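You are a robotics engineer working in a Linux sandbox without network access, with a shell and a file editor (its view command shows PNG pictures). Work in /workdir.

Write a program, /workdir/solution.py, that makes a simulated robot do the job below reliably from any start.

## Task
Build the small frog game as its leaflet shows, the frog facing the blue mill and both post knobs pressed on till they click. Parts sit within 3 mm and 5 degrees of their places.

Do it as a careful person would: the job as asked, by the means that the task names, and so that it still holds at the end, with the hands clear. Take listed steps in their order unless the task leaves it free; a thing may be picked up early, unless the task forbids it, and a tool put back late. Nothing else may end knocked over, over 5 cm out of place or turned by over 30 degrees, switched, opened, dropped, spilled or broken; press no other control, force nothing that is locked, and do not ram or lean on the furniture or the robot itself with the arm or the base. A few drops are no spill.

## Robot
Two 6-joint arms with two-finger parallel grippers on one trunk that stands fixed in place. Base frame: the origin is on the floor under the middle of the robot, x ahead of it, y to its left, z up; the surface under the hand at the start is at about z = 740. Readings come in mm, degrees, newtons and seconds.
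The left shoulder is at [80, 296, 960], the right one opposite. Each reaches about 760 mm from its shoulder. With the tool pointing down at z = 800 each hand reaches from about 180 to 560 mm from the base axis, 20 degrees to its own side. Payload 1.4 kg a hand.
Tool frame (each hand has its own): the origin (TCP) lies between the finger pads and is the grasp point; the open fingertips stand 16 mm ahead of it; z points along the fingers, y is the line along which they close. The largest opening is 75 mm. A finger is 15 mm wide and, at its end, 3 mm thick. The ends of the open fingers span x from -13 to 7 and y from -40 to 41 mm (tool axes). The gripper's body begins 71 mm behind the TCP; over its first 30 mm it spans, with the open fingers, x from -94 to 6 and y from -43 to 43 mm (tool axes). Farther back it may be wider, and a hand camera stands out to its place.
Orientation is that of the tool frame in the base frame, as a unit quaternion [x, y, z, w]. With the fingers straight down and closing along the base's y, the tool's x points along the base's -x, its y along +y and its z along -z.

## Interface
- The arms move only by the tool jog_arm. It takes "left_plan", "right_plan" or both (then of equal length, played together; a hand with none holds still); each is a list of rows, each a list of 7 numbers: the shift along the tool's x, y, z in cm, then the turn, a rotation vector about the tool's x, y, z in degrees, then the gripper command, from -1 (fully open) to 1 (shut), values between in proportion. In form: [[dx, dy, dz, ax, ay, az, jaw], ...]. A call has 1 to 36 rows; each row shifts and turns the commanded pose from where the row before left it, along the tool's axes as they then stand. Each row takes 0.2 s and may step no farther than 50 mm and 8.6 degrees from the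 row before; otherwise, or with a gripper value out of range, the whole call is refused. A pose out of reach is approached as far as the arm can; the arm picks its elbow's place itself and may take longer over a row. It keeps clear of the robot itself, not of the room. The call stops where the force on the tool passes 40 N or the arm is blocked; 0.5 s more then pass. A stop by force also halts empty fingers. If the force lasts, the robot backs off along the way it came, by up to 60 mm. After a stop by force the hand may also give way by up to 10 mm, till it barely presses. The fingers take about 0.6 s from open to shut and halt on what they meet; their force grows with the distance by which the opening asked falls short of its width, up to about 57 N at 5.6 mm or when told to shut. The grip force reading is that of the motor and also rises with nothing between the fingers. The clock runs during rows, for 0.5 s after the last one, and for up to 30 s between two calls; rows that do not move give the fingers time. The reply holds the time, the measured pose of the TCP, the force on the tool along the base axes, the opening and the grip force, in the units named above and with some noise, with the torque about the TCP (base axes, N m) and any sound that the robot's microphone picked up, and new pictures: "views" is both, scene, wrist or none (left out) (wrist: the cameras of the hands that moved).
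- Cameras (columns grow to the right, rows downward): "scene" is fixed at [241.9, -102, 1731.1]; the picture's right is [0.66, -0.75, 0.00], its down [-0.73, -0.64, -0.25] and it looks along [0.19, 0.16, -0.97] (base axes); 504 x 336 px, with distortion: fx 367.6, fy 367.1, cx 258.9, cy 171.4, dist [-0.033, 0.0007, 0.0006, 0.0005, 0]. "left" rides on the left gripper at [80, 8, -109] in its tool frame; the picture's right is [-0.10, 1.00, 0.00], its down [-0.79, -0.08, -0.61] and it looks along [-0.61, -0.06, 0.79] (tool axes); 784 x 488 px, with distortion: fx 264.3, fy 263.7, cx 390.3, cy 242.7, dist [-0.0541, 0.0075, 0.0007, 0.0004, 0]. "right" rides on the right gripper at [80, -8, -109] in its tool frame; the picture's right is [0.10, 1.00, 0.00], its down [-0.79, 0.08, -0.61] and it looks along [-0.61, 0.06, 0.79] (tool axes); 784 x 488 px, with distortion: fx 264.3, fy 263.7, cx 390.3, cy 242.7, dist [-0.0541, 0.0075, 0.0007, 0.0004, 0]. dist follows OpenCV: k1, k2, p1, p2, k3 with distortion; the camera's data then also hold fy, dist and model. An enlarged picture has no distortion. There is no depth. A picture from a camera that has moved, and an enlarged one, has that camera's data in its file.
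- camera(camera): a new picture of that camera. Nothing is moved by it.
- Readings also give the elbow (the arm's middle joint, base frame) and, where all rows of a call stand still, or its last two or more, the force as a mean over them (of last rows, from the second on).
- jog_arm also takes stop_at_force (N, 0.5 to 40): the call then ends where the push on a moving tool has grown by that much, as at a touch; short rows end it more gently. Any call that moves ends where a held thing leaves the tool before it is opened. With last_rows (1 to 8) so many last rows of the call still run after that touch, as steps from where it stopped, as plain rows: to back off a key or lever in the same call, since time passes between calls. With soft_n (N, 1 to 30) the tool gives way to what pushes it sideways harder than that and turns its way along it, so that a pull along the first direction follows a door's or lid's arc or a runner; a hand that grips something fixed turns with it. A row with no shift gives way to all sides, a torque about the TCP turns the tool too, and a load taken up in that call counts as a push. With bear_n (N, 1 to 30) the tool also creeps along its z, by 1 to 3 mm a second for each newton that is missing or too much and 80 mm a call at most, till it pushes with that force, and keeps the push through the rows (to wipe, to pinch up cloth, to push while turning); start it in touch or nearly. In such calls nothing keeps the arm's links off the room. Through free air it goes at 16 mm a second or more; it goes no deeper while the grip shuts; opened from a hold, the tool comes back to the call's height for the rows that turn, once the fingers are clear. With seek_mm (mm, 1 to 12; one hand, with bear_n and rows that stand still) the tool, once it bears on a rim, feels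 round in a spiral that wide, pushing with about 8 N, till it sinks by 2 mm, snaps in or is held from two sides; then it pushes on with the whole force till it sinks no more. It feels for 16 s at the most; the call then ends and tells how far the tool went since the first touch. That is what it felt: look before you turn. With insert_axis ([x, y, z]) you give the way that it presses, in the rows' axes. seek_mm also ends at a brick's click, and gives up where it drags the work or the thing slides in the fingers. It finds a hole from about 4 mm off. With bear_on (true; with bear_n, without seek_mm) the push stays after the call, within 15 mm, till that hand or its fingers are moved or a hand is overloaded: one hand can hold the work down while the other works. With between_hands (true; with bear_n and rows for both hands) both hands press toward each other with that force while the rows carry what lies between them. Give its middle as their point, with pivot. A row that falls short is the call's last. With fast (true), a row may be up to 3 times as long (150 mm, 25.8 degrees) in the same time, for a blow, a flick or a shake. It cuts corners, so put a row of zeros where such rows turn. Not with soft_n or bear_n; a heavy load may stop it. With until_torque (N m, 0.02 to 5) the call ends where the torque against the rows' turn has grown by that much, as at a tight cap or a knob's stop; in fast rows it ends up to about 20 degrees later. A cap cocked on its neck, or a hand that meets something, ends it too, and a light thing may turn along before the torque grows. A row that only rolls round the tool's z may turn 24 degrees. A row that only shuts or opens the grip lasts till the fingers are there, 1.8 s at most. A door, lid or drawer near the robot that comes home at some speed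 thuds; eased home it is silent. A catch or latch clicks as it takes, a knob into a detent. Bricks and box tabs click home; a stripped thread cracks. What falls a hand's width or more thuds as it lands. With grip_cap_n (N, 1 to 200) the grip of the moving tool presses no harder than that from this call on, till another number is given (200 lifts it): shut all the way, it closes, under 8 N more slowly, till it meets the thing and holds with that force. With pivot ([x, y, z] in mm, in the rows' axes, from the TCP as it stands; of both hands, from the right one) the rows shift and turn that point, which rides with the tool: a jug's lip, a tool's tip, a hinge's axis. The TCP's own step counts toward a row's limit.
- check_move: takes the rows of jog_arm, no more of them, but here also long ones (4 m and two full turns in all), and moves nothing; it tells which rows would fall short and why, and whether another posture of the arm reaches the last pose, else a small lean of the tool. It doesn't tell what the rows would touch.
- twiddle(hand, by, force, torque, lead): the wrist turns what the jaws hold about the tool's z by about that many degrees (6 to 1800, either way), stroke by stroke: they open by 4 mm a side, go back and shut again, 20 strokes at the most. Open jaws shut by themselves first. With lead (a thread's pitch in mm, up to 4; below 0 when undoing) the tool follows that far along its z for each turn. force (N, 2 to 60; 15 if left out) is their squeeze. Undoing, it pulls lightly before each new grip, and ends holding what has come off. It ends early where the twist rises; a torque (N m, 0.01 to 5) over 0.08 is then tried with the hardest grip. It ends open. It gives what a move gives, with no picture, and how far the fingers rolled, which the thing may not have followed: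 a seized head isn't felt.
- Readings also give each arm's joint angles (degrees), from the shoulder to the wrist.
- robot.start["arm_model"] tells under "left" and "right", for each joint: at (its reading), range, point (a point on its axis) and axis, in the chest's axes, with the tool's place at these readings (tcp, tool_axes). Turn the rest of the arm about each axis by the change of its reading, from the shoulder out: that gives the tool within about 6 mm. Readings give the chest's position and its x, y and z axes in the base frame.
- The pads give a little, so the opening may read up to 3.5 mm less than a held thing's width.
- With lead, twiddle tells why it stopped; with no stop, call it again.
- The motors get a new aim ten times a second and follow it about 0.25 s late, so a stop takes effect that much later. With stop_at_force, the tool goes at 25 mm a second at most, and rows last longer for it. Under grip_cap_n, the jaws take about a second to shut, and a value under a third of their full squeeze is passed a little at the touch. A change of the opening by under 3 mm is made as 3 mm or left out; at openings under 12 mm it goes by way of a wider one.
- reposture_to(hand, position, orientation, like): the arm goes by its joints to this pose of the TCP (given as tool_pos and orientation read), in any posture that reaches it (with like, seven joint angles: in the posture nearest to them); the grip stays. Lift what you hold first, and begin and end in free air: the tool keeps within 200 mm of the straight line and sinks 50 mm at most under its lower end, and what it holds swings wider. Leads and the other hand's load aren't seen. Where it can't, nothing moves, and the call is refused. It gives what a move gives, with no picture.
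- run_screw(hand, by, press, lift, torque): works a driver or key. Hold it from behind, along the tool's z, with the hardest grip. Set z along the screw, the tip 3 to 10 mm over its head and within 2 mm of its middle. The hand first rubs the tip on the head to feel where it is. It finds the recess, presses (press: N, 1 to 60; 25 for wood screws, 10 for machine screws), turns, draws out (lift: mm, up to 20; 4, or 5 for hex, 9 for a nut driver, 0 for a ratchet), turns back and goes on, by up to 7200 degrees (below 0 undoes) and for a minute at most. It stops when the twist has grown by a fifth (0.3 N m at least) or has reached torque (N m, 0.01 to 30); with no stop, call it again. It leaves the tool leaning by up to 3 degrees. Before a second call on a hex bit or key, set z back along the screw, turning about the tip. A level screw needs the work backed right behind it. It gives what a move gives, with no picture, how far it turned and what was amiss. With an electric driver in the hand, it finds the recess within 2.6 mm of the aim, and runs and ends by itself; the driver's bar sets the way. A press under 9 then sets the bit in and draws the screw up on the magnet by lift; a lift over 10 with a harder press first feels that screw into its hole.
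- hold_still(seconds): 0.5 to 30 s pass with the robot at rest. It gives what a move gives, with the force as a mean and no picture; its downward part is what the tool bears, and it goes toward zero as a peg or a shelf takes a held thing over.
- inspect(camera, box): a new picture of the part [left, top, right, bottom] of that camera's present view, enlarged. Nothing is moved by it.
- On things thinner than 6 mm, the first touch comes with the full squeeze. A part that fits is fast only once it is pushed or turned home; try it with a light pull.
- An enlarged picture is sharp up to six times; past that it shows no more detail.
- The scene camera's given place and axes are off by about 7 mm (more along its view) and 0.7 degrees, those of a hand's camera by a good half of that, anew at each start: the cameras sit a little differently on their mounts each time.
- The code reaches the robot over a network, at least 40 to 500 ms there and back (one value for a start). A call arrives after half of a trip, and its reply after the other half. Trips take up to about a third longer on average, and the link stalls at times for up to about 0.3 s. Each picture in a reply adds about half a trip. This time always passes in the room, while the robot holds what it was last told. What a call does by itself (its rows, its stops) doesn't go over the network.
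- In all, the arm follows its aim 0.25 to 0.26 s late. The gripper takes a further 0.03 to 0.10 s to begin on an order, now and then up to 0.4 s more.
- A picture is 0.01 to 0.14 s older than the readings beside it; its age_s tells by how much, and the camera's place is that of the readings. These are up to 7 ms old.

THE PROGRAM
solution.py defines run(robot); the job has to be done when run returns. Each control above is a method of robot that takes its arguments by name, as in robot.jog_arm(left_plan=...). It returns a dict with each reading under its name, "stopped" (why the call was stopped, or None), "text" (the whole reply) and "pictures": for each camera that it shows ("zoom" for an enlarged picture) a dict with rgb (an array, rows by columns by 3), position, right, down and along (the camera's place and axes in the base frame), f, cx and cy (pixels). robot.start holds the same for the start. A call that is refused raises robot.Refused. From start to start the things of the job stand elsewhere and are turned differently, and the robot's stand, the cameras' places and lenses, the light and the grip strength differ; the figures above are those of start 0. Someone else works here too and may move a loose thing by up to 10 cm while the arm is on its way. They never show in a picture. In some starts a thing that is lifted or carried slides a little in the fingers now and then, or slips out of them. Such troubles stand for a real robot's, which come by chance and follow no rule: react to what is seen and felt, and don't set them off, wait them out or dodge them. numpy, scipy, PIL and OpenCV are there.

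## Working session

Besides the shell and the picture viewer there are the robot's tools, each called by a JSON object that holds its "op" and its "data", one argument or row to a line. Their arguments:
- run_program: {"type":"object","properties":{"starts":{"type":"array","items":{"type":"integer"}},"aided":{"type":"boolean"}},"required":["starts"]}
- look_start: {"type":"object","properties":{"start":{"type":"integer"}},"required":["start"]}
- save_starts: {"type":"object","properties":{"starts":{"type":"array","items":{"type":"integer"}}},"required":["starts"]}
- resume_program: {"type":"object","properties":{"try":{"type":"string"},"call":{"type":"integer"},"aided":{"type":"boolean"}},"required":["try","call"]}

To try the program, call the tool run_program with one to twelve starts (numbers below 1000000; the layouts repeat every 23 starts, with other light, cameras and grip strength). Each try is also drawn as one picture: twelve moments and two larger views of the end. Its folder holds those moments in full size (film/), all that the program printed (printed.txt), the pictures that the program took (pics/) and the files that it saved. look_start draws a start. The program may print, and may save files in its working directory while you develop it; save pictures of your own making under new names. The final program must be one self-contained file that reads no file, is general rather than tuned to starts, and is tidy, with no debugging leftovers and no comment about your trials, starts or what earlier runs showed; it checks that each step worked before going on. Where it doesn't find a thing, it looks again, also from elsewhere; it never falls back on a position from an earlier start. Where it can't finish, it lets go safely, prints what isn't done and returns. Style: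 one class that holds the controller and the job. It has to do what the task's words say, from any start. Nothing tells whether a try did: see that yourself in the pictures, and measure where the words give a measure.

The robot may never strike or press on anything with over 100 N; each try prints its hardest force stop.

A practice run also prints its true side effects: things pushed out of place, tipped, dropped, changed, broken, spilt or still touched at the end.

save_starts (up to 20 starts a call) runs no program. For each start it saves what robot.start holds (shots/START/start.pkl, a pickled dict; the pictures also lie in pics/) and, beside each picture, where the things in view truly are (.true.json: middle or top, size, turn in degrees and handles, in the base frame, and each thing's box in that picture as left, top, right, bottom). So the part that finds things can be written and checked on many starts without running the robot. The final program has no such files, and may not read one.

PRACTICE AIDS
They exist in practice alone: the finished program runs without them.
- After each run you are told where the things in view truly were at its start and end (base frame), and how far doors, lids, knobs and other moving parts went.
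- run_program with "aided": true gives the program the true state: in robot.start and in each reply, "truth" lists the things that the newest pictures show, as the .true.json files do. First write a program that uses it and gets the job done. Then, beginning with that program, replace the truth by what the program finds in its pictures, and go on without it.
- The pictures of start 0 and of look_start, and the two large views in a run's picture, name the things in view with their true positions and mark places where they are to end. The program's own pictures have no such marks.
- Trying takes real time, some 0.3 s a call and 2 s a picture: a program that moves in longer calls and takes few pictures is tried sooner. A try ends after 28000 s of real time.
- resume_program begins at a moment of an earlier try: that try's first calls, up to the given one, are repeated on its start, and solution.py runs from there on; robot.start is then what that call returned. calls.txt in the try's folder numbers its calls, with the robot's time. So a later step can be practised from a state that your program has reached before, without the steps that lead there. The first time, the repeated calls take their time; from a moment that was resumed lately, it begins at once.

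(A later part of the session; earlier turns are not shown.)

```bash
cd /workdir && cat src/d_vision.py src/e_arm.py src/f_find.py
```

```text
# ---------------------------------------------------------------- pictures

def project(view, points):
    """Pixels of points that are given in the camera's frame."""
    xy = points[..., :2] / np.maximum(points[..., 2:], 1.0)
    if view.dist is not None:
        k1, k2, p1, p2 = view.dist[:4]
        x, y = xy[..., :1], xy[..., 1:]
        r2 = np.minimum(x * x + y * y, 5)
        xy = xy * (1 + k1 * r2 + k2 * r2 * r2) + np.concatenate(
            [2 * p1 * x * y + p2 * (r2 + 2 * x * x), p1 * (r2 + 2 * y * y) + 2 * p2 * x * y], -1)
    return xy * view.focal + view.centre


def rays_of(view, pixels):
    """Directions, in the camera's frame, that the pixels look along."""
    pixels = np.asarray(pixels, float)
    rays = np.concatenate([(pixels - view.centre) / view.focal, np.ones_like(pixels[..., :1])], -1)
    for _ in range(8):
        rays[..., :2] += (pixels - project(view, rays)) / view.focal
    return unit(rays)


def within(view, pixels, margin=0):
    return ((pixels >= margin) & (pixels <= view.size - 1 - margin)).all(-1)


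def sample(image, pixels):
    """The image's values at an array (n, m, 2) of pixels."""
    return cv2.remap(image, pixels.astype(np.float32), None, cv2.INTER_LINEAR, borderMode=cv2.BORDER_REPLICATE)


def ramp(value, low, high):
    return np.clip((value - low) / (high - low), 0, 1)


def likeness(rgb):
    """How well each colour of the kit fits each of these values, from 0 to 1, along a new last axis."""
    r, g, b = np.moveaxis(np.log(rgb + 5), -1, 0)
    warm, cold, light = r - g, b - g, rgb.max(-1)
    return np.stack([
        ramp(warm, -0.04, -0.16) * ramp(cold, 0.08, -0.04),
        ramp(warm, 0.42, 0.58) * ramp(cold, -0.58, -0.42),
        ramp(cold, -0.56, -0.78) * ramp(warm, 0.7, 0.52) * ramp(warm, -0.25, -0.1),
        ramp(cold, 0.12, 0.25) * ramp(warm, -0.04, -0.15),
        ramp(warm, 0.16, 0.11) * ramp(warm, -0.08, -0.03) * ramp(cold, -0.5, -0.38) * ramp(cold, -0.03, -0.1) * ramp(light, 35, 65),
        ramp(warm, 0.1, 0.17) * ramp(warm, 0.5, 0.4) * ramp(cold, -0.72, -0.6) * ramp(cold, -0.12, -0.24),
        ramp(cold, -0.22, -0.12) * ramp(cold, 0.25, 0.15) * ramp(np.abs(warm), 0.2, 0.1) * ramp(light, 130, 90),
        np.full_like(warm, 0.5)], -1)


def make_view(picture, balance=np.ones(3)):
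    rgb = picture["rgb"].astype(np.float32) * np.float32(balance)
    axes = np.c_[picture["right"], picture["down"], picture["along"]]
    return Record(rgb=cv2.GaussianBlur(rgb, (0, 0), 0.6), size=np.array(rgb.shape[1::-1]), dist=picture.get("dist"),
                  focal=np.array([picture["f"], picture.get("fy", picture["f"])]),
                  centre=np.array([picture["cx"], picture["cy"]]),
                  camera=pose(picture["position"], Rotation.from_matrix(axes).as_matrix()))


def visible_outline(view, model, at, others, count):
    """About so many outline points of the model, which lies at that pose in the camera's frame."""
    eye = inverse(at)[:3, 3]
    pixel = max(norm(eye - model.middle) - model.radius / 2, 40) / view.focal[0]
    line = outline(model, eye, max(2 * pixel, 16 * model.radius / count))
    line.points, line.across = carry(at, line.points), line.across @ at[:3, :3].T
    keep = (line.points[:, 2] > 25) & within(view, project(view, line.points), 3)
    for other, other_at in others:
        back = inverse(other_at)
        keep[keep] = ~hidden(other, back[:3, 3], carry(back, line.points[keep]))
    return Record(**{key: value[keep] for key, value in vars(line).items()})


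def find_edges(view, line, reach):
    """For each outline point, the three best edges of the picture across it, within reach pixels."""
    pixels = project(view, line.points)
    along = project(view, line.points + 0.05 * unit(np.cross(line.points, line.across))) - pixels
    normals = unit(along[:, ::-1] * (1, -1))
    normals *= np.sign((normals * (project(view, line.points + 0.05 * line.across) - pixels)).sum(1))[:, None]
    stride = max(0.5, reach / 16)
    side = int(np.ceil(2.0 / stride))
    steps = np.arange(-int(reach / stride) - side - 1, int(reach / stride) + side + 2) * stride
    track = pixels[:, None] + steps[None, :, None] * normals[:, None]
    profile = sum(sample(view.rgb, track + k * unit(along)[:, None]) for k in (-1, 0, 1)) / 3
    slope = ndimage.gaussian_filter1d(profile, max(0.7, 0.6 / stride), axis=1, order=1, mode="nearest")
    slope = np.sqrt((slope ** 2).sum(2) + 2 * slope.var(2) * 3)[:, side:-side]
    inner, outer = profile[:, :-2 * side], profile[:, 2 * side:]
    contrast = np.log(outer + 12) - np.log(inner + 12)
    strength = np.sqrt((contrast ** 2).mean(2) + 3 * contrast.var(2))
    rows = np.arange(len(pixels))
    like_in, like_out = likeness(inner)[rows, :, line.colour], likeness(outer)[rows, :, line.colour]
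    kind = line.kind[:, None]
    fits = np.where(kind == 1, like_in * (1 - 0.6 * like_out), np.where(
        kind == 2, like_in * (contrast.mean(2) < 0), 0.4 * np.minimum(like_in, like_out)))
    weight = (strength ** 2 / (strength ** 2 + 0.12 ** 2) * (0.04 + fits))[:, 1:-1]
    before, here, after = slope[:, :-2], slope[:, 1:-1], slope[:, 2:]
    weight *= (here > before) & (here >= after) & (here > 0.25 * ndimage.maximum_filter1d(here, 2 * side + 1, axis=1))
    places = steps[side + 1:-side - 1] + stride * np.clip(0.5 * (after - before) / (2 * here - before - after + 1e-6), -0.5, 0.5)
    best = np.argsort(-weight, 1)[:, :3]
    return Record(pixels=pixels, normals=normals, places=np.take_along_axis(places, best, 1),
                  weights=np.take_along_axis(weight, best, 1))


def match_edges(view, points, edges, origin, spread):
    """Misses (pixels), weights and the misses' slopes with respect to a shift and turn about the origin."""
    pixels = project(view, points)
    misses = edges.places - ((pixels - edges.pixels) * edges.normals).sum(1)[:, None]
    weights = edges.weights / (1 + (misses / spread) ** 2) ** 2
    pick = np.arange(len(points)), weights.argmax(1)
    slopes = np.stack([((project(view, points + 0.01 * axis) - pixels) * edges.normals).sum(1) * 100 for axis in (X, Y, Z)], 1)
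    return misses[pick], weights[pick], np.c_[slopes, np.radians(np.cross(points - origin, slopes))]


def fit(model, start, sights, slack, doubt=(30.0, 20.0), count=500):
    """Refines the model's pose on the edges in the sights, each (view, camera's pose, other models and poses).

    slack is how far (mm) the start may be off; doubt is how firmly it is kept (mm and degrees, or a
    6 x 6 information matrix). The result tells how well the outline matched and how sure the pose is.
    """
    prior = np.diag(np.repeat(doubt, 3) ** -2.0) if np.ndim(doubt) == 1 else doubt
    middle = pose(model.middle)
    at = start @ middle
    result = Record(pose=start, score=0.0, share=0.0, points=0, information=prior * 0)
    finest = min(norm(at[:3, 3] - camera[:3, 3]) / view.focal[0] for view, camera, _ in sights)
    rounds = [slack * 0.45 ** k for k in range(8) if slack * 0.45 ** k > 3 * finest] + [3 * finest]
    for reach in rounds:
        found = []
        for view, camera, others in sights:
            back = inverse(camera)
            line = visible_outline(view, model, back @ at @ inverse(middle), [(m, back @ p) for m, p in others],
                                   count if reach == rounds[-1] else count // 2)
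            if len(line.points) > 3:
                pixels = max(3.0, reach * view.focal[0] / norm(at[:3, 3] - camera[:3, 3]))
                found.append((view, back, carry(inverse(back @ at), line.points), find_edges(view, line, pixels), pixels, line))
        if not found:
            return result
        for narrow in (0.6, 0.45, 0.3, 0.22):
            information, pull, matched, total = np.zeros((6, 6)), np.zeros(6), 0.0, 0.0
            for view, back, points, edges, pixels, line in found:
                here, spread = back @ at, pixels * narrow
                misses, weights, slopes = match_edges(view, carry(here, points), edges, here[:3, 3], spread)
                slopes = (slopes.reshape(-1, 2, 3) @ back[:3, :3]).reshape(-1, 6)
                trust = weights / spread ** 2 * min(0.5, 60 / len(points))
                information += slopes.T @ (slopes * trust[:, None])
                pull += slopes.T @ (misses * trust)
                matched += np.minimum(2.5 * weights, 1)[line.kind > 0].sum()
                total += (line.kind > 0).sum()
            at = moved(at, np.linalg.solve(information + prior, pull + prior @ offset(at, start @ middle)))
    return Record(pose=at @ inverse(middle), score=matched, share=matched / max(total, 1), points=total, information=information)



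def tangent_planes(view, camera, pixels):
    """Sixteen planes through the camera that touch the pixels' outline: unit normals and offsets."""
    rays = rays_of(view, pixels) @ camera[:3, :3].T
    middle = unit(rays.mean(0))
    first = unit(np.cross(middle, camera[:3, 1]))
    ways = ring(1, 16) @ [first, np.cross(middle, first)]
    normals = unit(ways - ((rays @ ways.T) / (rays @ middle)[:, None]).max(0)[:, None] * middle)
    return normals, normals @ camera[:3, 3]


def poses_within(model, blobs, near, turns, count):
    """The poses, among these turns, in which the model best fills the blobs, each (view, camera's pose, mask)."""
    planes = [tangent_planes(view, camera, cv2.convexHull(cv2.findNonZero(mask))[:, 0]) for view, camera, mask in blobs]
    normals, offsets = (np.concatenate(column) for column in zip(*planes))
    corners = np.float32(model.corners - model.middle)
    wanted = offsets - normals @ near - np.stack([(np.float32(normal @ turns) @ corners.T).max(1) for normal in normals], 1)
    weights = np.ones_like(wanted)
    for _ in range(3):
        shifts = np.linalg.solve((weights @ (normals[:, :, None] * normals[:, None]).reshape(-1, 9)).reshape(-1, 3, 3)
                                 + 0.01 * np.eye(3), ((weights * wanted) @ normals)[..., None])[..., 0]
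        misses = wanted - shifts @ normals.T
        weights = 1 / (1 + (misses / 2) ** 2)
    costs = np.log1p((misses / 1.5) ** 2).mean(1)
    best = np.argsort(costs)[:600]
    poses, costs = pose(near + shifts[best], turns[best]) @ pose(-model.middle), costs[best]
    for view, camera, mask in blobs:
        outside = cv2.distanceTransform(1 - mask, cv2.DIST_L2, 3) * norm(near - camera[:3, 3]) / view.focal[0]
        points = carry(inverse(camera) @ poses, model.skin[::len(model.skin) // 250 + 1])
        costs = costs + 3 * np.log1p(sample(outside, project(view, points)) ** 2).mean(1) / len(blobs)
    chosen = []
    for k in np.argsort(costs):
        if len(chosen) < count and all(apart(poses[k], poses[j] @ same)[1] > 22 for j in chosen for same in model.same):
            chosen.append(k)
    return poses[chosen], costs[chosen]


def grey_balance(view, tool):
    """Gains for the three colours that make the grey fingers look grey and the scene of middling brightness."""
    mask = sheet(view, shape(fingers(WIDEST, FINGER[:3])), inverse(view.camera) @ tool)
    grey = np.median(view.rgb[cv2.erode(mask, np.ones((25, 25), np.uint8)) > 0] + 2, 0)
    return grey[1] / grey * np.clip(95 / np.median(view.rgb[:200, :, 1]), 0.7, 2.2)
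# ---------------------------------------------------------------- arms

HANDS = ("left", "right")
SHOULDER = {"left": np.array([60.0, 300.0, 960.0]), "right": np.array([60.0, -300.0, 960.0])}
UPPER, FORE, WRIST, BEND = 264.0, 252.3, 74.0, 13.77
LINKS = np.array([(20, 0, 0), (0, 0, UPPER), (0, 0, FORE), (0, 0, WRIST), (0, 0, 0), (44, 0, 166.3)], float)
AXES = np.array([Z, Y, Y, Y, X, Z])
LOWEST = np.array([-140, -60, 8, BEND - 88, -88, -118])
HIGHEST = np.array([140, 118, 140, BEND + 88, 88, 118])
PLAY = np.array([0.15, 0.04, 0, 0, 0.03, 0.03])


def chain(hand, joints):
    """The frames of the six links, each at its joint, and then of the tool, for any stack of joint angles."""
    frames, end = [], pose(SHOULDER[hand])
    for axis, link, angle in zip(AXES, LINKS, np.moveaxis(np.radians(joints), -1, 0)):
        cross, angle = np.cross(np.eye(3), axis), np.asarray(angle)[..., None, None]
        frames.append(end @ pose(axes=np.eye(3) + np.sin(angle) * cross + (1 - np.cos(angle)) * cross @ cross))
        end = frames[-1] @ pose(link)
    return frames + [end]


def tool_at(hand, joints):
    return chain(hand, joints)[-1]


def joints_for(hand, tool):
    """Joint angles that give the tool poses; NaN where the arm is too short."""
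    x, z = tool[..., :3, 0], tool[..., :3, 2]
    wrist = carry(tool, -LINKS[5]) - SHOULDER[hand]
    swing = np.arctan2(wrist[..., 1], wrist[..., 0])
    out, side = (np.stack([np.cos(a), np.sin(a), 0 * a], -1) for a in (swing, swing + np.pi / 2))
    pitch = np.arctan2((z * out).sum(-1), z[..., 2]) % (2 * np.pi)
    level = np.cos(pitch)[..., None] * out - np.sin(pitch)[..., None] * Z
    r, h = norm(wrist[..., :2]) - LINKS[0, 0] - WRIST * np.sin(pitch), wrist[..., 2] - WRIST * np.cos(pitch)
    cosine = (r * r + h * h - UPPER ** 2 - FORE ** 2) / (2 * UPPER * FORE)
    elbow = np.arccos(np.where(np.abs(cosine) < 1, cosine, np.nan))
    lift = np.arctan2(r, h) - np.arctan2(FORE * np.sin(elbow), UPPER + FORE * np.cos(elbow))
    return np.degrees(np.stack([swing, lift, elbow, pitch - lift - elbow, -np.arcsin(np.clip((z * side).sum(-1), -1, 1)),
                                np.arctan2((x * np.cross(z, level)).sum(-1), (x * level).sum(-1))], -1))


def leeway(joints):
    """How many degrees the joints are inside their ranges."""
    return np.nan_to_num(np.minimum(joints - LOWEST, HIGHEST - joints), nan=-99).min(-1)


def flex(hand, joints):
    """By how many degrees the links give under their own weight."""
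    frames, torques = chain(hand, joints), np.zeros(np.shape(joints))
    for link, middle, kilograms in ((1, (0, 0, 150), 1.2), (2, (0, 0, 140), 0.9), (3, (0, 0, 50), 0.4), (5, (10, 0, 50), 1.0)):
        for k in range(1, link + 1):
            lever = carry(frames[link], middle) - frames[k][..., :3, 3]
            torques[..., k] += (np.cross(lever, -Z * kilograms * 9.81e-3) * (frames[k][..., :3, :3] @ AXES[k])).sum(-1)
    return torques * (0, 0.05, 0.1, 0.3, 0.8, 0.3)


def true_tool(hand, errors, joints):
    """Where the tool is at these joint readings. The errors are those of the joints' zeros and of the arm's footing."""
    footing = moved(pose(SHOULDER[hand]), errors[6:12]) @ pose(-SHOULDER[hand])
    return footing @ tool_at(hand, joints + errors[:6] + flex(hand, joints))


def readings_for(hand, errors, tool):
    """The joint readings at which the tool truly has these poses."""
    footing = moved(pose(SHOULDER[hand]), errors[6:12]) @ pose(-SHOULDER[hand])
    joints = joints_for(hand, inverse(footing) @ tool)
    return joints - errors[:6] - flex(hand, np.nan_to_num(joints))
# ---------------------------------------------------------------- finding things

def sheet(view, model, at, grow=0):
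    """A mask of the pixels that the model covers; it lies at that pose in the camera's frame."""
    mask = np.zeros(view.rgb.shape[:2], np.uint8)
    for piece in model.pieces:
        points = carry(at, piece.points)
        if points[:, 2].max() > 20:
            pixels = np.clip(project(view, points), -4000, 4000)
            cv2.fillConvexPoly(mask, cv2.convexHull(np.int32(np.round(pixels))), 1)
    return cv2.dilate(mask, np.ones((2 * grow + 1,) * 2, np.uint8))


def table_grid(cell):
    """Points over the part of the table that the arms can reach, as an array (x, y, 3)."""
    return np.moveaxis(np.array(np.meshgrid(np.arange(140, 780, cell), np.arange(-540, 540, cell), [TABLE], indexing="ij")), 0, -1)[:, :, 0]


def votes(views, maps, points):
    """The mean of the views' maps at the points, and by how many views each point is seen."""
    total, count = 0.0, 0.0
    for view, values in zip(views, maps):
        inside = carry(inverse(view.camera), points)
        pixels = project(view, inside)
        seen = within(view, pixels, 2) & (inside[..., 2] > 0.45 * norm(inside)) & (norm(inside) < 620)
        seen = seen * sample(view.free, pixels)
        total, count = total + seen * sample(values, pixels), count + seen
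    return total / np.maximum(count, 1e-6), count


def standing_poses(model, views, slices, height, count):
    """Upright poses at which the model's level slices, each (colour, z), best match the views' colours."""
    cell = 4.0
    grid = table_grid(cell)
    side = np.arange(-int(model.radius / cell) - 4, int(model.radius / cell) + 5) * cell
    patch = np.stack(np.meshgrid(side, side, [0.0], indexing="ij"), -1)[:, :, 0]
    scores, yaws = 0.0, np.arange(0, 360 // len(model.same), 4)
    for colour, z in slices:
        mean, seen = votes(views, [np.ascontiguousarray(view.like[..., colour]) for view in views], grid + (height + z) * Z)
        depth = depth_in([p for p in model.pieces if p.colour == colour], patch + z * Z)
        inside, beside = ramp(depth, 2, -2), (depth > 5) & (depth < 17)
        stamp = np.float32(inside / inside.sum() - beside / beside.sum())
        middle = (len(side) - 1) / 2
        scores = scores + np.array([
            cv2.filter2D(np.float32((mean - 0.3) * np.minimum(seen, 1)), -1,
                         cv2.warpAffine(stamp, cv2.getRotationMatrix2D((middle, middle), float(yaw), 1), stamp.shape),
                         borderType=cv2.BORDER_CONSTANT) for yaw in yaws])
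    peaks = np.argwhere(scores == ndimage.maximum_filter(scores, (9, 7, 7), mode="wrap"))
    peaks = peaks[np.argsort(-scores[tuple(peaks.T)])[:count]]
    return [pose(grid[i, j] + height * Z, turn(yaws[k] * Z)) for k, i, j in peaks]


def shifted_to_match(view, model, at, reach):
    """The pose swung about the camera, by up to reach pixels, so that its outline best parts its colours from the rest."""
    line = visible_outline(view, model, inverse(view.camera) @ at, view.hand, 300)
    keep = (line.kind == 1) & (line.colour != PLAIN)
    if keep.sum() < 5:
        return at
    pixels, colours = project(view, line.points[keep]), line.colour[keep]
    normals = unit(project(view, line.points[keep] + 0.05 * line.across[keep]) - pixels)
    shifts = np.array(list(itertools.product(np.linspace(-reach, reach, 31), repeat=2)))
    inner, outer = (np.clip(pixels + shifts[:, None] + k * max(1, reach / 30) * normals, 0, view.size - 1).astype(int) for k in (-1.5, 2.5))
    gains = (view.like[inner[..., 1], inner[..., 0], colours] - view.like[outer[..., 1], outer[..., 0], colours]).sum(1)
    before, after = rays_of(view, pixels.mean(0) + [(0, 0), shifts[gains.argmax()]])
    return view.camera @ spin(np.degrees(np.cross(before, after))) @ inverse(view.camera) @ at
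```

```bash
cd /workdir && cat src/g_robot.py
```

```text
# ---------------------------------------------------------------- the controller and the job

FRICTION = np.array([0.17, 0.6, 0.4, 0.3, 0.4, 0.35])       # degrees by which a moving joint trails its aim
PARKED = {"left": np.array([12.0, -12, 100, 80, 0, 0]), "right": np.array([-12.0, -12, 100, 80, 0, 0])}
BODY = shape([block((-200, 115), (-370, 370), (0, 985), DARK)])
TURNS = Rotation.random(12000, random_state=0).as_matrix()


class Trouble(Exception):
    """A step did not work."""


class FrogGame:
    """Drives the two arms, keeps a map of the table and builds the game."""

    def __init__(self, robot):
        self.robot = robot
        self.random = np.random.default_rng(0)
        self.things = []
        self.base = None
        self.sightings = []
        self.base_places = []
        self.arms = {hand: Record(name=hand, errors=np.zeros(18), bias=np.zeros(6), sense=np.zeros(6), adrift=True,
                                  jaw=-1.0, held=None, grip=None, lookouts=None) for hand in HANDS}
        self.note(robot.start)
        for arm in self.arms.values():
            view = make_view(robot.start["pictures"][arm.name])
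            arm.aim, arm.balance = arm.read, grey_balance(view, arm.read)
            arm.told_mount = arm.mount = inverse(arm.read) @ view.camera

    # ------------------------------------------------------------ moving

    def note(self, reply):
        """Takes the readings of a reply."""
        self.reply = reply
        for hand, arm in self.arms.items():
            if hand + "_tool_pos" in reply:
                arm.read = pose(reply[hand + "_tool_pos"], Rotation.from_quat(reply[hand + "_orientation"]).as_matrix())
                arm.joints, arm.gap = joints_for(hand, arm.read), reply[hand + "_finger_gap"]
                arm.force, arm.angles = np.array(reply[hand + "_ft_force"]), reply[hand + "_joint angles"]

    def tool(self, arm, joints=None):
        """The tool's true pose."""
        return true_tool(arm.name, arm.errors, arm.joints if joints is None else joints)

    def joints(self, arm, tools):
        return readings_for(arm.name, arm.errors, tools)

    def play(self, arm, path, **options):
        """Leads the joints through the path, a row a step, aiming ahead by their friction. Tells whether it ran to its end."""
        turned_at, aims = arm.joints, []
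        for joints in path:
            moving = np.abs(joints - turned_at) > 0.1
            arm.sense = np.where(moving, np.sign(joints - turned_at), arm.sense)
            turned_at = np.where(moving, joints, turned_at)
            aims.append(tool_at(arm.name, joints + arm.bias + arm.sense * FRICTION))
        rows = []
        for aim in aims:
            count = int(max(np.array(apart(arm.aim, aim)) / (48, 8.3))) + 1
            for goal in between(arm.aim, aim, np.arange(1, count + 1) / count):
                step, arm.aim = inverse(arm.aim) @ goal, goal
                rows.append([*(step[:3, 3] / 10).tolist(), *turn_of(step).tolist(), arm.jaw])
        for first in range(0, len(rows), 36):
            if not self.jog(arm, rows[first:first + 36], **options):
                return False
        return True

    def jog(self, arm, rows, **options):
        self.note(self.robot.jog_arm(**{arm.name + "_plan": rows}, **options))
        if self.reply["stopped"] or "out of reach" in self.reply["text"]:
            arm.aim, arm.adrift, arm.sense = arm.read, True, np.zeros(6)
            return False
        return True

    def anchor(self, arm):
        """After a stop the robot's aim is not known exactly: sets it anew, to where the arm stands."""
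        if arm.adrift:
            try:
                aim = arm.read
                self.note(self.robot.reposture_to(hand=arm.name, position=aim[:3, 3].tolist(), like=list(arm.angles),
                                                  orientation=Rotation.from_matrix(aim[:3, :3]).as_quat().tolist()))
                arm.aim, arm.adrift, arm.sense = aim, False, np.zeros(6)
            except self.robot.Refused:
                pass

    def learn_bias(self, arm, wanted, rate):
        arm.bias = np.clip(arm.bias + rate * (wanted - arm.joints), -1.5, 1.5)

    def set_gap(self, arm, gap):
        arm.jaw = float(np.clip(1 - 2 * gap / WIDEST, -1, 1))
        self.jog(arm, [[0, 0, 0, 0, 0, 0, arm.jaw]] * 2)

    # ------------------------------------------------------------ keeping clear

    def room(self, balls, skip=(), things=None, beyond=25.0):
        """The least room round each set of balls (..., n, 4), up to beyond."""
        points, radii = balls[..., :3], balls[..., 3]
        room = np.minimum(points[..., 2] - TABLE, beyond + radii)
        low, high = points.reshape(-1, 3).min(0), points.reshape(-1, 3).max(0)
        for thing in self.things if things is None else things:
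            middle, reach = carry(thing.pose, thing.model.middle), thing.model.radius + beyond + radii.max()
            if not any(thing is other for other in skip) and norm(middle - np.clip(middle, low, high)) < reach:
                inside = carry(inverse(thing.pose), points)
                near = (np.abs(inside - thing.model.middle) < (thing.model.high - thing.model.middle + beyond + radii[..., None])).all(-1)
                if near.any():
                    room[near] = np.minimum(room[near], distance_to(thing.model, inside[near]))
        room = np.minimum(room, norm(points - np.clip(points, BODY.low, BODY.high)))
        return (room - radii).min(-1)

    def balls_at(self, tools, gap, load=None):
        """The balls of the hand, and the points of its load, at these tool poses."""
        balls = hand_balls(round(gap))
        if load is not None:
            balls = np.vstack([balls, np.c_[load, np.zeros(len(load))]])
        points = carry(tools, balls[:, :3])
        return np.concatenate([points, np.broadcast_to(balls[:, 3:], points.shape[:-1] + (1,))], -1)

    def room_between_arms(self, arm, joints):
        other = self.arms[HANDS[arm.name == "left"]]
        bones = []
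        for hand, angles in ((arm.name, joints), (other.name, other.joints)):
            frames = chain(hand, angles)
            bones.append(np.stack([carry(frames[k], point) for k, point in (
                (2, (0, 0, 0)), (2, (0, 0, 85)), (2, (0, 0, 170)), (3, (0, 0, 0)), (4, (0, 0, 0)),
                (6, (-44, 0, -90)), (6, (50, 0, -109)), (6, (-10, 0, -20)))], -2))
        return norm(bones[0][..., None, :] - bones[1]).min((-1, -2)) - 130

    def room_on(self, arm, joints):
        """The least room round the arm and its load at each of these postures."""
        load = carry(arm.grip, arm.held.model.skin[::2]) if arm.held else None
        balls = self.balls_at(self.tool(arm, joints), arm.gap, load)
        return np.minimum(self.room(balls, [arm.held]), self.room_between_arms(arm, joints))

    def steps(self, arm, corners, length):
        """Postures along straight joint moves through the corners, so many mm (or a sixth as many degrees) apart."""
        fine = np.vstack([np.linspace(a, b, 40)[:-1] for a, b in zip(corners, corners[1:])] + [corners[-1]])
        tools = tool_at(arm.name, fine)
        far, angle = apart(tools[:-1], tools[1:])
        way = np.r_[0, np.cumsum(np.maximum(far, 6 * angle) + 1e-6)]
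        marks = np.linspace(0, way[-1], int(way[-1] / length) + 2)
        return np.stack([np.interp(marks, way, column) for column in fine.T], 1), marks

    def route(self, arm, goal):
        """Corners of a short joint path to the goal that keeps clear of everything."""
        start = arm.joints
        ends = np.minimum(self.room_on(arm, np.array([start, goal])), 14) - 1.5

        def clear(corners):
            path, marks = self.steps(arm, corners, 9)
            needed = np.minimum(14, np.minimum(ends[0] + 0.12 * marks, ends[1] + 0.12 * (marks[-1] - marks)))
            return (leeway(path) > min(0, *leeway(path[[0, -1]])) - 0.5).all() and all(
                (self.room_on(arm, path[k::4]) >= needed[k::4]).all() for k in range(min(4, len(path))))

        def above(joints, height):
            risen = self.joints(arm, raised(self.tool(arm, joints), height))
            return risen if leeway(risen) > 0 else joints + height * np.array([0, -0.2, 0.12, 0.04, 0, 0])

        heights = sorted(itertools.product((0, 30, 70, 120, 180), repeat=2), key=sum)
        options = [[start, above(start, a), above(goal, b), goal] for a, b in heights]
        for _ in range(150):
            a, b = self.random.uniform(10, 180, 2)
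            wander = self.random.normal(size=(2, 6)) * (5, 4, 4, 5, 8, 10)
            options.append([start, above(start, a) + wander[0] * a / 120, above(goal, b) + wander[1] * b / 120, goal])
        for corners in options:
            if clear(corners):
                return corners
        return None

    def travel(self, arm, goal):
        """Takes the arm to these joint readings through free air."""
        self.anchor(arm)
        corners = self.route(arm, goal)
        if corners is None:
            other = self.arms[HANDS[arm.name == "left"]]
            if np.abs(other.joints - PARKED[other.name]).max() < 5 or goal is PARKED[arm.name]:
                raise Trouble("no clear way for the %s arm" % arm.name)
            self.travel(other, PARKED[other.name])
            return self.travel(arm, goal)
        path, _ = self.steps(arm, corners, 30 if arm.held else 40)
        path = np.vstack([path[:1] + (path[1] - path[0]) / 3, path[1:-1], path[-1:] + (path[-2] - path[-1]) / 4, path[-1:]])
        if not self.play(arm, path):
            raise Trouble("the %s arm was stopped on its way" % arm.name)
        self.learn_bias(arm, goal, 0.25)

    # ------------------------------------------------------------ looking

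    def view_of(self, arm, picture):
        view = make_view(picture, arm.balance)
        view.arm, view.joints, view.sense = arm, joints_for(arm.name, view.camera @ inverse(arm.told_mount)), arm.sense
        view.camera = self.camera(arm, view.joints, view.sense)
        view.hand = [(gripper(round(arm.gap)), inverse(self.mount(arm)))]
        view.like = likeness(view.rgb)
        view.free = np.float32(1 - sheet(view, *view.hand[0], 3))
        return view

    def mount(self, arm, errors=None):
        return arm.mount @ moved(np.eye(4), (arm.errors if errors is None else errors)[12:])

    def camera(self, arm, joints, sense=0, errors=None):
        """The camera's true pose. The gears' play leaves a link a little behind its motor."""
        errors = arm.errors if errors is None else errors
        return true_tool(arm.name, errors, joints - sense * PLAY) @ self.mount(arm, errors)

    def see(self, arm):
        arm.view = self.view_of(arm, self.robot.camera(camera=arm.name)["pictures"][arm.name])
        return arm.view

    def zoom(self, arm, point, radius):
        """An enlarged picture of a ball round the point."""
        inside = carry(inverse(self.camera(arm, arm.joints)), point)
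        wide = arm.view
        half = np.clip(radius * wide.focal[0] * norm(inside) / max(inside[2], 30) ** 2, 41, 240) * wide.size / wide.size[1]
        middle = np.clip(project(wide, inside), half, wide.size - half)
        box = [int(value) for value in (*(middle - half), *(middle + half))]
        return self.view_of(arm, self.robot.inspect(camera=arm.name, box=box)["pictures"]["zoom"])

    def sight(self, view, but=None):
        """The view, its camera's pose and all that may hide something in it."""
        others = [(model, view.camera @ at) for model, at in view.hand]
        return view, view.camera, others + [(t.model, t.pose) for t in self.things if t is not but]

    def calibrate_mount(self, arm):
        """Finds the camera's place on the hand from the open fingers' outline."""
        self.see(arm)
        views = [self.zoom(arm, carry(self.tool(arm), (0, 0, -10)), 44)]
        result = fit(shape(fingers(arm.gap, FINGER[:3])), np.eye(4), [(view, arm.mount, []) for view in views], 8, (5, 0.4), 900)
        if result.share > 0.2:
            arm.mount = inverse(result.pose) @ arm.mount

    def calibrate(self):
        """Finds the arms' errors and the base's places that best explain all sightings of the base."""
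        groups = [(arm, [s for s in self.sightings if s.arm is arm]) for arm in self.arms.values()]
        groups = [(arm, Record(**{key: np.array([vars(s)[key] for s in group]) for key in ("joints", "sense", "seen", "place")}))
                  for arm, group in groups if group]
        doubt = np.r_[[1, 1, 1, 2.5, 2.5, 2.5], [12, 5, 5, 0.6, 1.2, 0.5], [1, 1, 1, 0.4, 0.4, 0.4]]
        middle = pose(60 * Z)

        def misses(values):
            places = values[18 * len(groups):].reshape(-1, 3)
            bases = pose(np.c_[places[:, :2], np.full(len(places), TABLE)], turn(places[:, 2:] * Z))
            out = []
            for (arm, group), errors in zip(groups, values[:18 * len(groups)].reshape(-1, 18)):
                seen = self.camera(arm, group.joints, group.sense, errors) @ group.seen
                out += [(offset(bases[group.place] @ middle, seen @ middle) / np.repeat((0.6, 0.15), 3)).ravel(), errors / doubt]
            return np.concatenate(out)

        start = np.r_[np.ravel([arm.errors for arm, _ in groups]), np.ravel(self.base_places)]
        solution = least_squares(misses, start, loss="soft_l1", f_scale=2.0, x_scale="jac", max_nfev=12)
        for (arm, _), errors in zip(groups, solution.x[:18 * len(groups)].reshape(-1, 18)):
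            arm.errors = errors
        self.base_places = list(solution.x[18 * len(groups):].reshape(-1, 3))
        x, y, yaw = self.base_places[-1]
        self.move_base(pose((x, y, TABLE), turn(yaw * Z)))
        return solution.cost

    def move_base(self, at):
        for thing in self.things:
            if thing.seat is not None:
                thing.pose = at @ inverse(self.base.pose) @ thing.pose
        self.base.pose = at

    def add(self, kind, at):
        self.things.append(Record(kind=kind, model=KIT[kind], pose=at, seat=None))
        return self.things[-1]

    def find_base(self, view):
        """The base's pose as this view has it, or None."""
        model, sights = KIT["base"], [(view, view.camera, [o for o in self.sight(view, self.base)[2]])]
        results = []
        for start in ([self.base.pose] if self.base else []) + [None]:
            for at in [start] if start is not None else standing_poses(model, [view], ((GREEN, DECK - 3), (RED, DECK + 15), (RED, DECK + 65)), 0, 4):
                results += [fit(model, guess, sights, 20) for guess in (at, shifted_to_match(view, model, at, 30))]
            best = max(results, key=lambda result: result.score * result.share)
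            if best.share > 0.42 and best.points > 120:
                return fit(model, best.pose, sights, 4, count=1500).pose
        return None

    def sight_base(self, view):
        """Uses the base in this view to calibrate the arms; notices when the base has been moved."""
        at = self.find_base(view)
        if at is None:
            return False
        place = np.r_[at[:2, 3], np.degrees(np.arctan2(at[1, 0], at[0, 0]))]
        if self.base is None:
            self.base, self.base_places, self.misfit = self.add("base", at), [place], 0.0
        sighting = Record(arm=view.arm, joints=view.joints, sense=view.sense, seen=inverse(view.camera) @ at, place=len(self.base_places) - 1)
        self.sightings.append(sighting)
        before = [arm.errors for arm in self.arms.values()], list(self.base_places)
        misfit = self.calibrate()
        if misfit > self.misfit + 25:
            for arm, errors in zip(self.arms.values(), before[0]):
                arm.errors = errors
            self.base_places, sighting.place = before[1] + [place], len(before[1])
            misfit = self.calibrate()
        self.misfit = misfit
        return True

    def lookouts(self, arm):
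        """Postures high over the table from which the camera looks down."""
        if arm.lookouts is None:
            joints = self.random.uniform((-65, -15, 20, 5, -45, -110), (65, 65, 125, 98, 45, 110), (60000, 6))
            tools = tool_at(arm.name, joints)
            points = carry(tools, [(0, 62, -68), (0, -62, -68), (-94, 62, -68), (-94, -62, -68), (0, 41, 16), (0, -41, 16), (95, 0, -110)])
            lowest = points[..., 2].min(1)
            good = (lowest > TABLE + 185) & (lowest < TABLE + 290) & (tools[:, 2, 2] < -0.65)
            good &= (points[..., 0].min(1) > 150) & (points[..., 0].max(1) < 650) & (np.abs(points[..., 1]).max(1) < 480)
            arm.lookouts = joints[good][:1500]
        return arm.lookouts

    def seen_from(self, arm, joints, points):
        """How well each point shows from each posture, from 0 to 1, and the directions in which it is seen."""
        cameras = self.camera(arm, joints)
        inside = carry(inverse(cameras), points)
        pixels = project(arm.view, inside)
        free = sample(cv2.erode(arm.view.free, np.ones((25, 25), np.uint8)), pixels) * within(arm.view, pixels, 35) * (inside[..., 2] > 80)
        ways = unit(points - cameras[:, None, :3, 3])
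        return free * ramp(norm(inside), 560, 300) * ramp(-ways[..., 2], 0.45, 0.8), ways

    def tour(self, points, times, weights=1.0, most=8, arms=None):
        """Moves from lookout to lookout till each point has been seen so many times, from different sides.

        At each it yields the arm and how well each point shows from there.
        """
        lacking, earlier = np.full(len(points), float(times)), []
        for _ in range(most):
            best = None
            for arm in arms or self.arms.values():
                joints = self.lookouts(arm)
                quality, ways = self.seen_from(arm, joints, points)
                gains = np.minimum(quality, lacking)
                for old_quality, old_ways in earlier:
                    gains *= 1 - np.minimum(2 * old_quality, 0.9) * ramp((ways * old_ways).sum(-1), 0.85, 0.97)
                gains = (gains * weights).sum(1) * (1 - 0.002 * np.abs(joints - arm.joints).max(1))
                for k in np.argsort(-gains)[:25]:
                    eye = self.camera(arm, joints[k])[:3, 3]
                    shown = ~np.any([hidden(t.model, carry(inverse(t.pose), eye), carry(inverse(t.pose), points))
                                     for t in self.things if t.model.radius > 80 and t.pose[2, 2] > 0.9] + [quality[k] == 0], 0)
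                    gain = gains[k] * (quality[k] * lacking * shown).sum() / max((quality[k] * lacking).sum(), 1e-6)
                    if best is None or gain > best[0]:
                        best = gain, arm, joints[k], quality[k] * shown, ways[k]
            gain, arm, joints, quality, ways = best
            if gain < 0.15:
                return
            self.travel(arm, joints)
            useful = quality * (lacking > 0.1)
            lacking = np.maximum(lacking - np.minimum(2 * quality, 1), 0)
            earlier.append((quality, ways))
            yield arm, useful

    def survey(self):
        """Calibrates both arms on the base and returns wide views of the whole table."""
        views = []
        grid = table_grid(50).reshape(-1, 3)
        for arm in self.arms.values():
            self.travel(arm, PARKED[arm.name] + (0, 10, -10, -15, 0, 0))
            self.calibrate_mount(arm)
        for arm in self.arms.values():
            self.travel(self.arms[HANDS[arm.name == "left"]], PARKED[HANDS[arm.name == "left"]])
            side = grid[(grid[:, 0] > 180) & (grid[:, 0] < 720) & (np.abs(grid[:, 1] - SHOULDER[arm.name][1] * 0.6) < 290)]
            for _ in self.tour(side, 3, most=6, arms=[arm]):
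                views.append(self.see(arm))
                self.sight_base(views[-1])
            if self.base is None:
                continue
            corners = carry(self.base.pose, [(x, y, DECK + 35) for x in (-70, 70) for y in (-70, 50)])
            for _ in self.tour(corners, 7, most=7, arms=[arm]):
                views.append(self.see(arm))
                self.sight_base(views[-1])
                if sum(s.arm is arm for s in self.sightings) >= 7:
                    break
        if self.base is None:
            raise Trouble("the base is not in sight")
        for view in views:
            view.camera = self.camera(view.arm, view.joints, view.sense)
        return views
```

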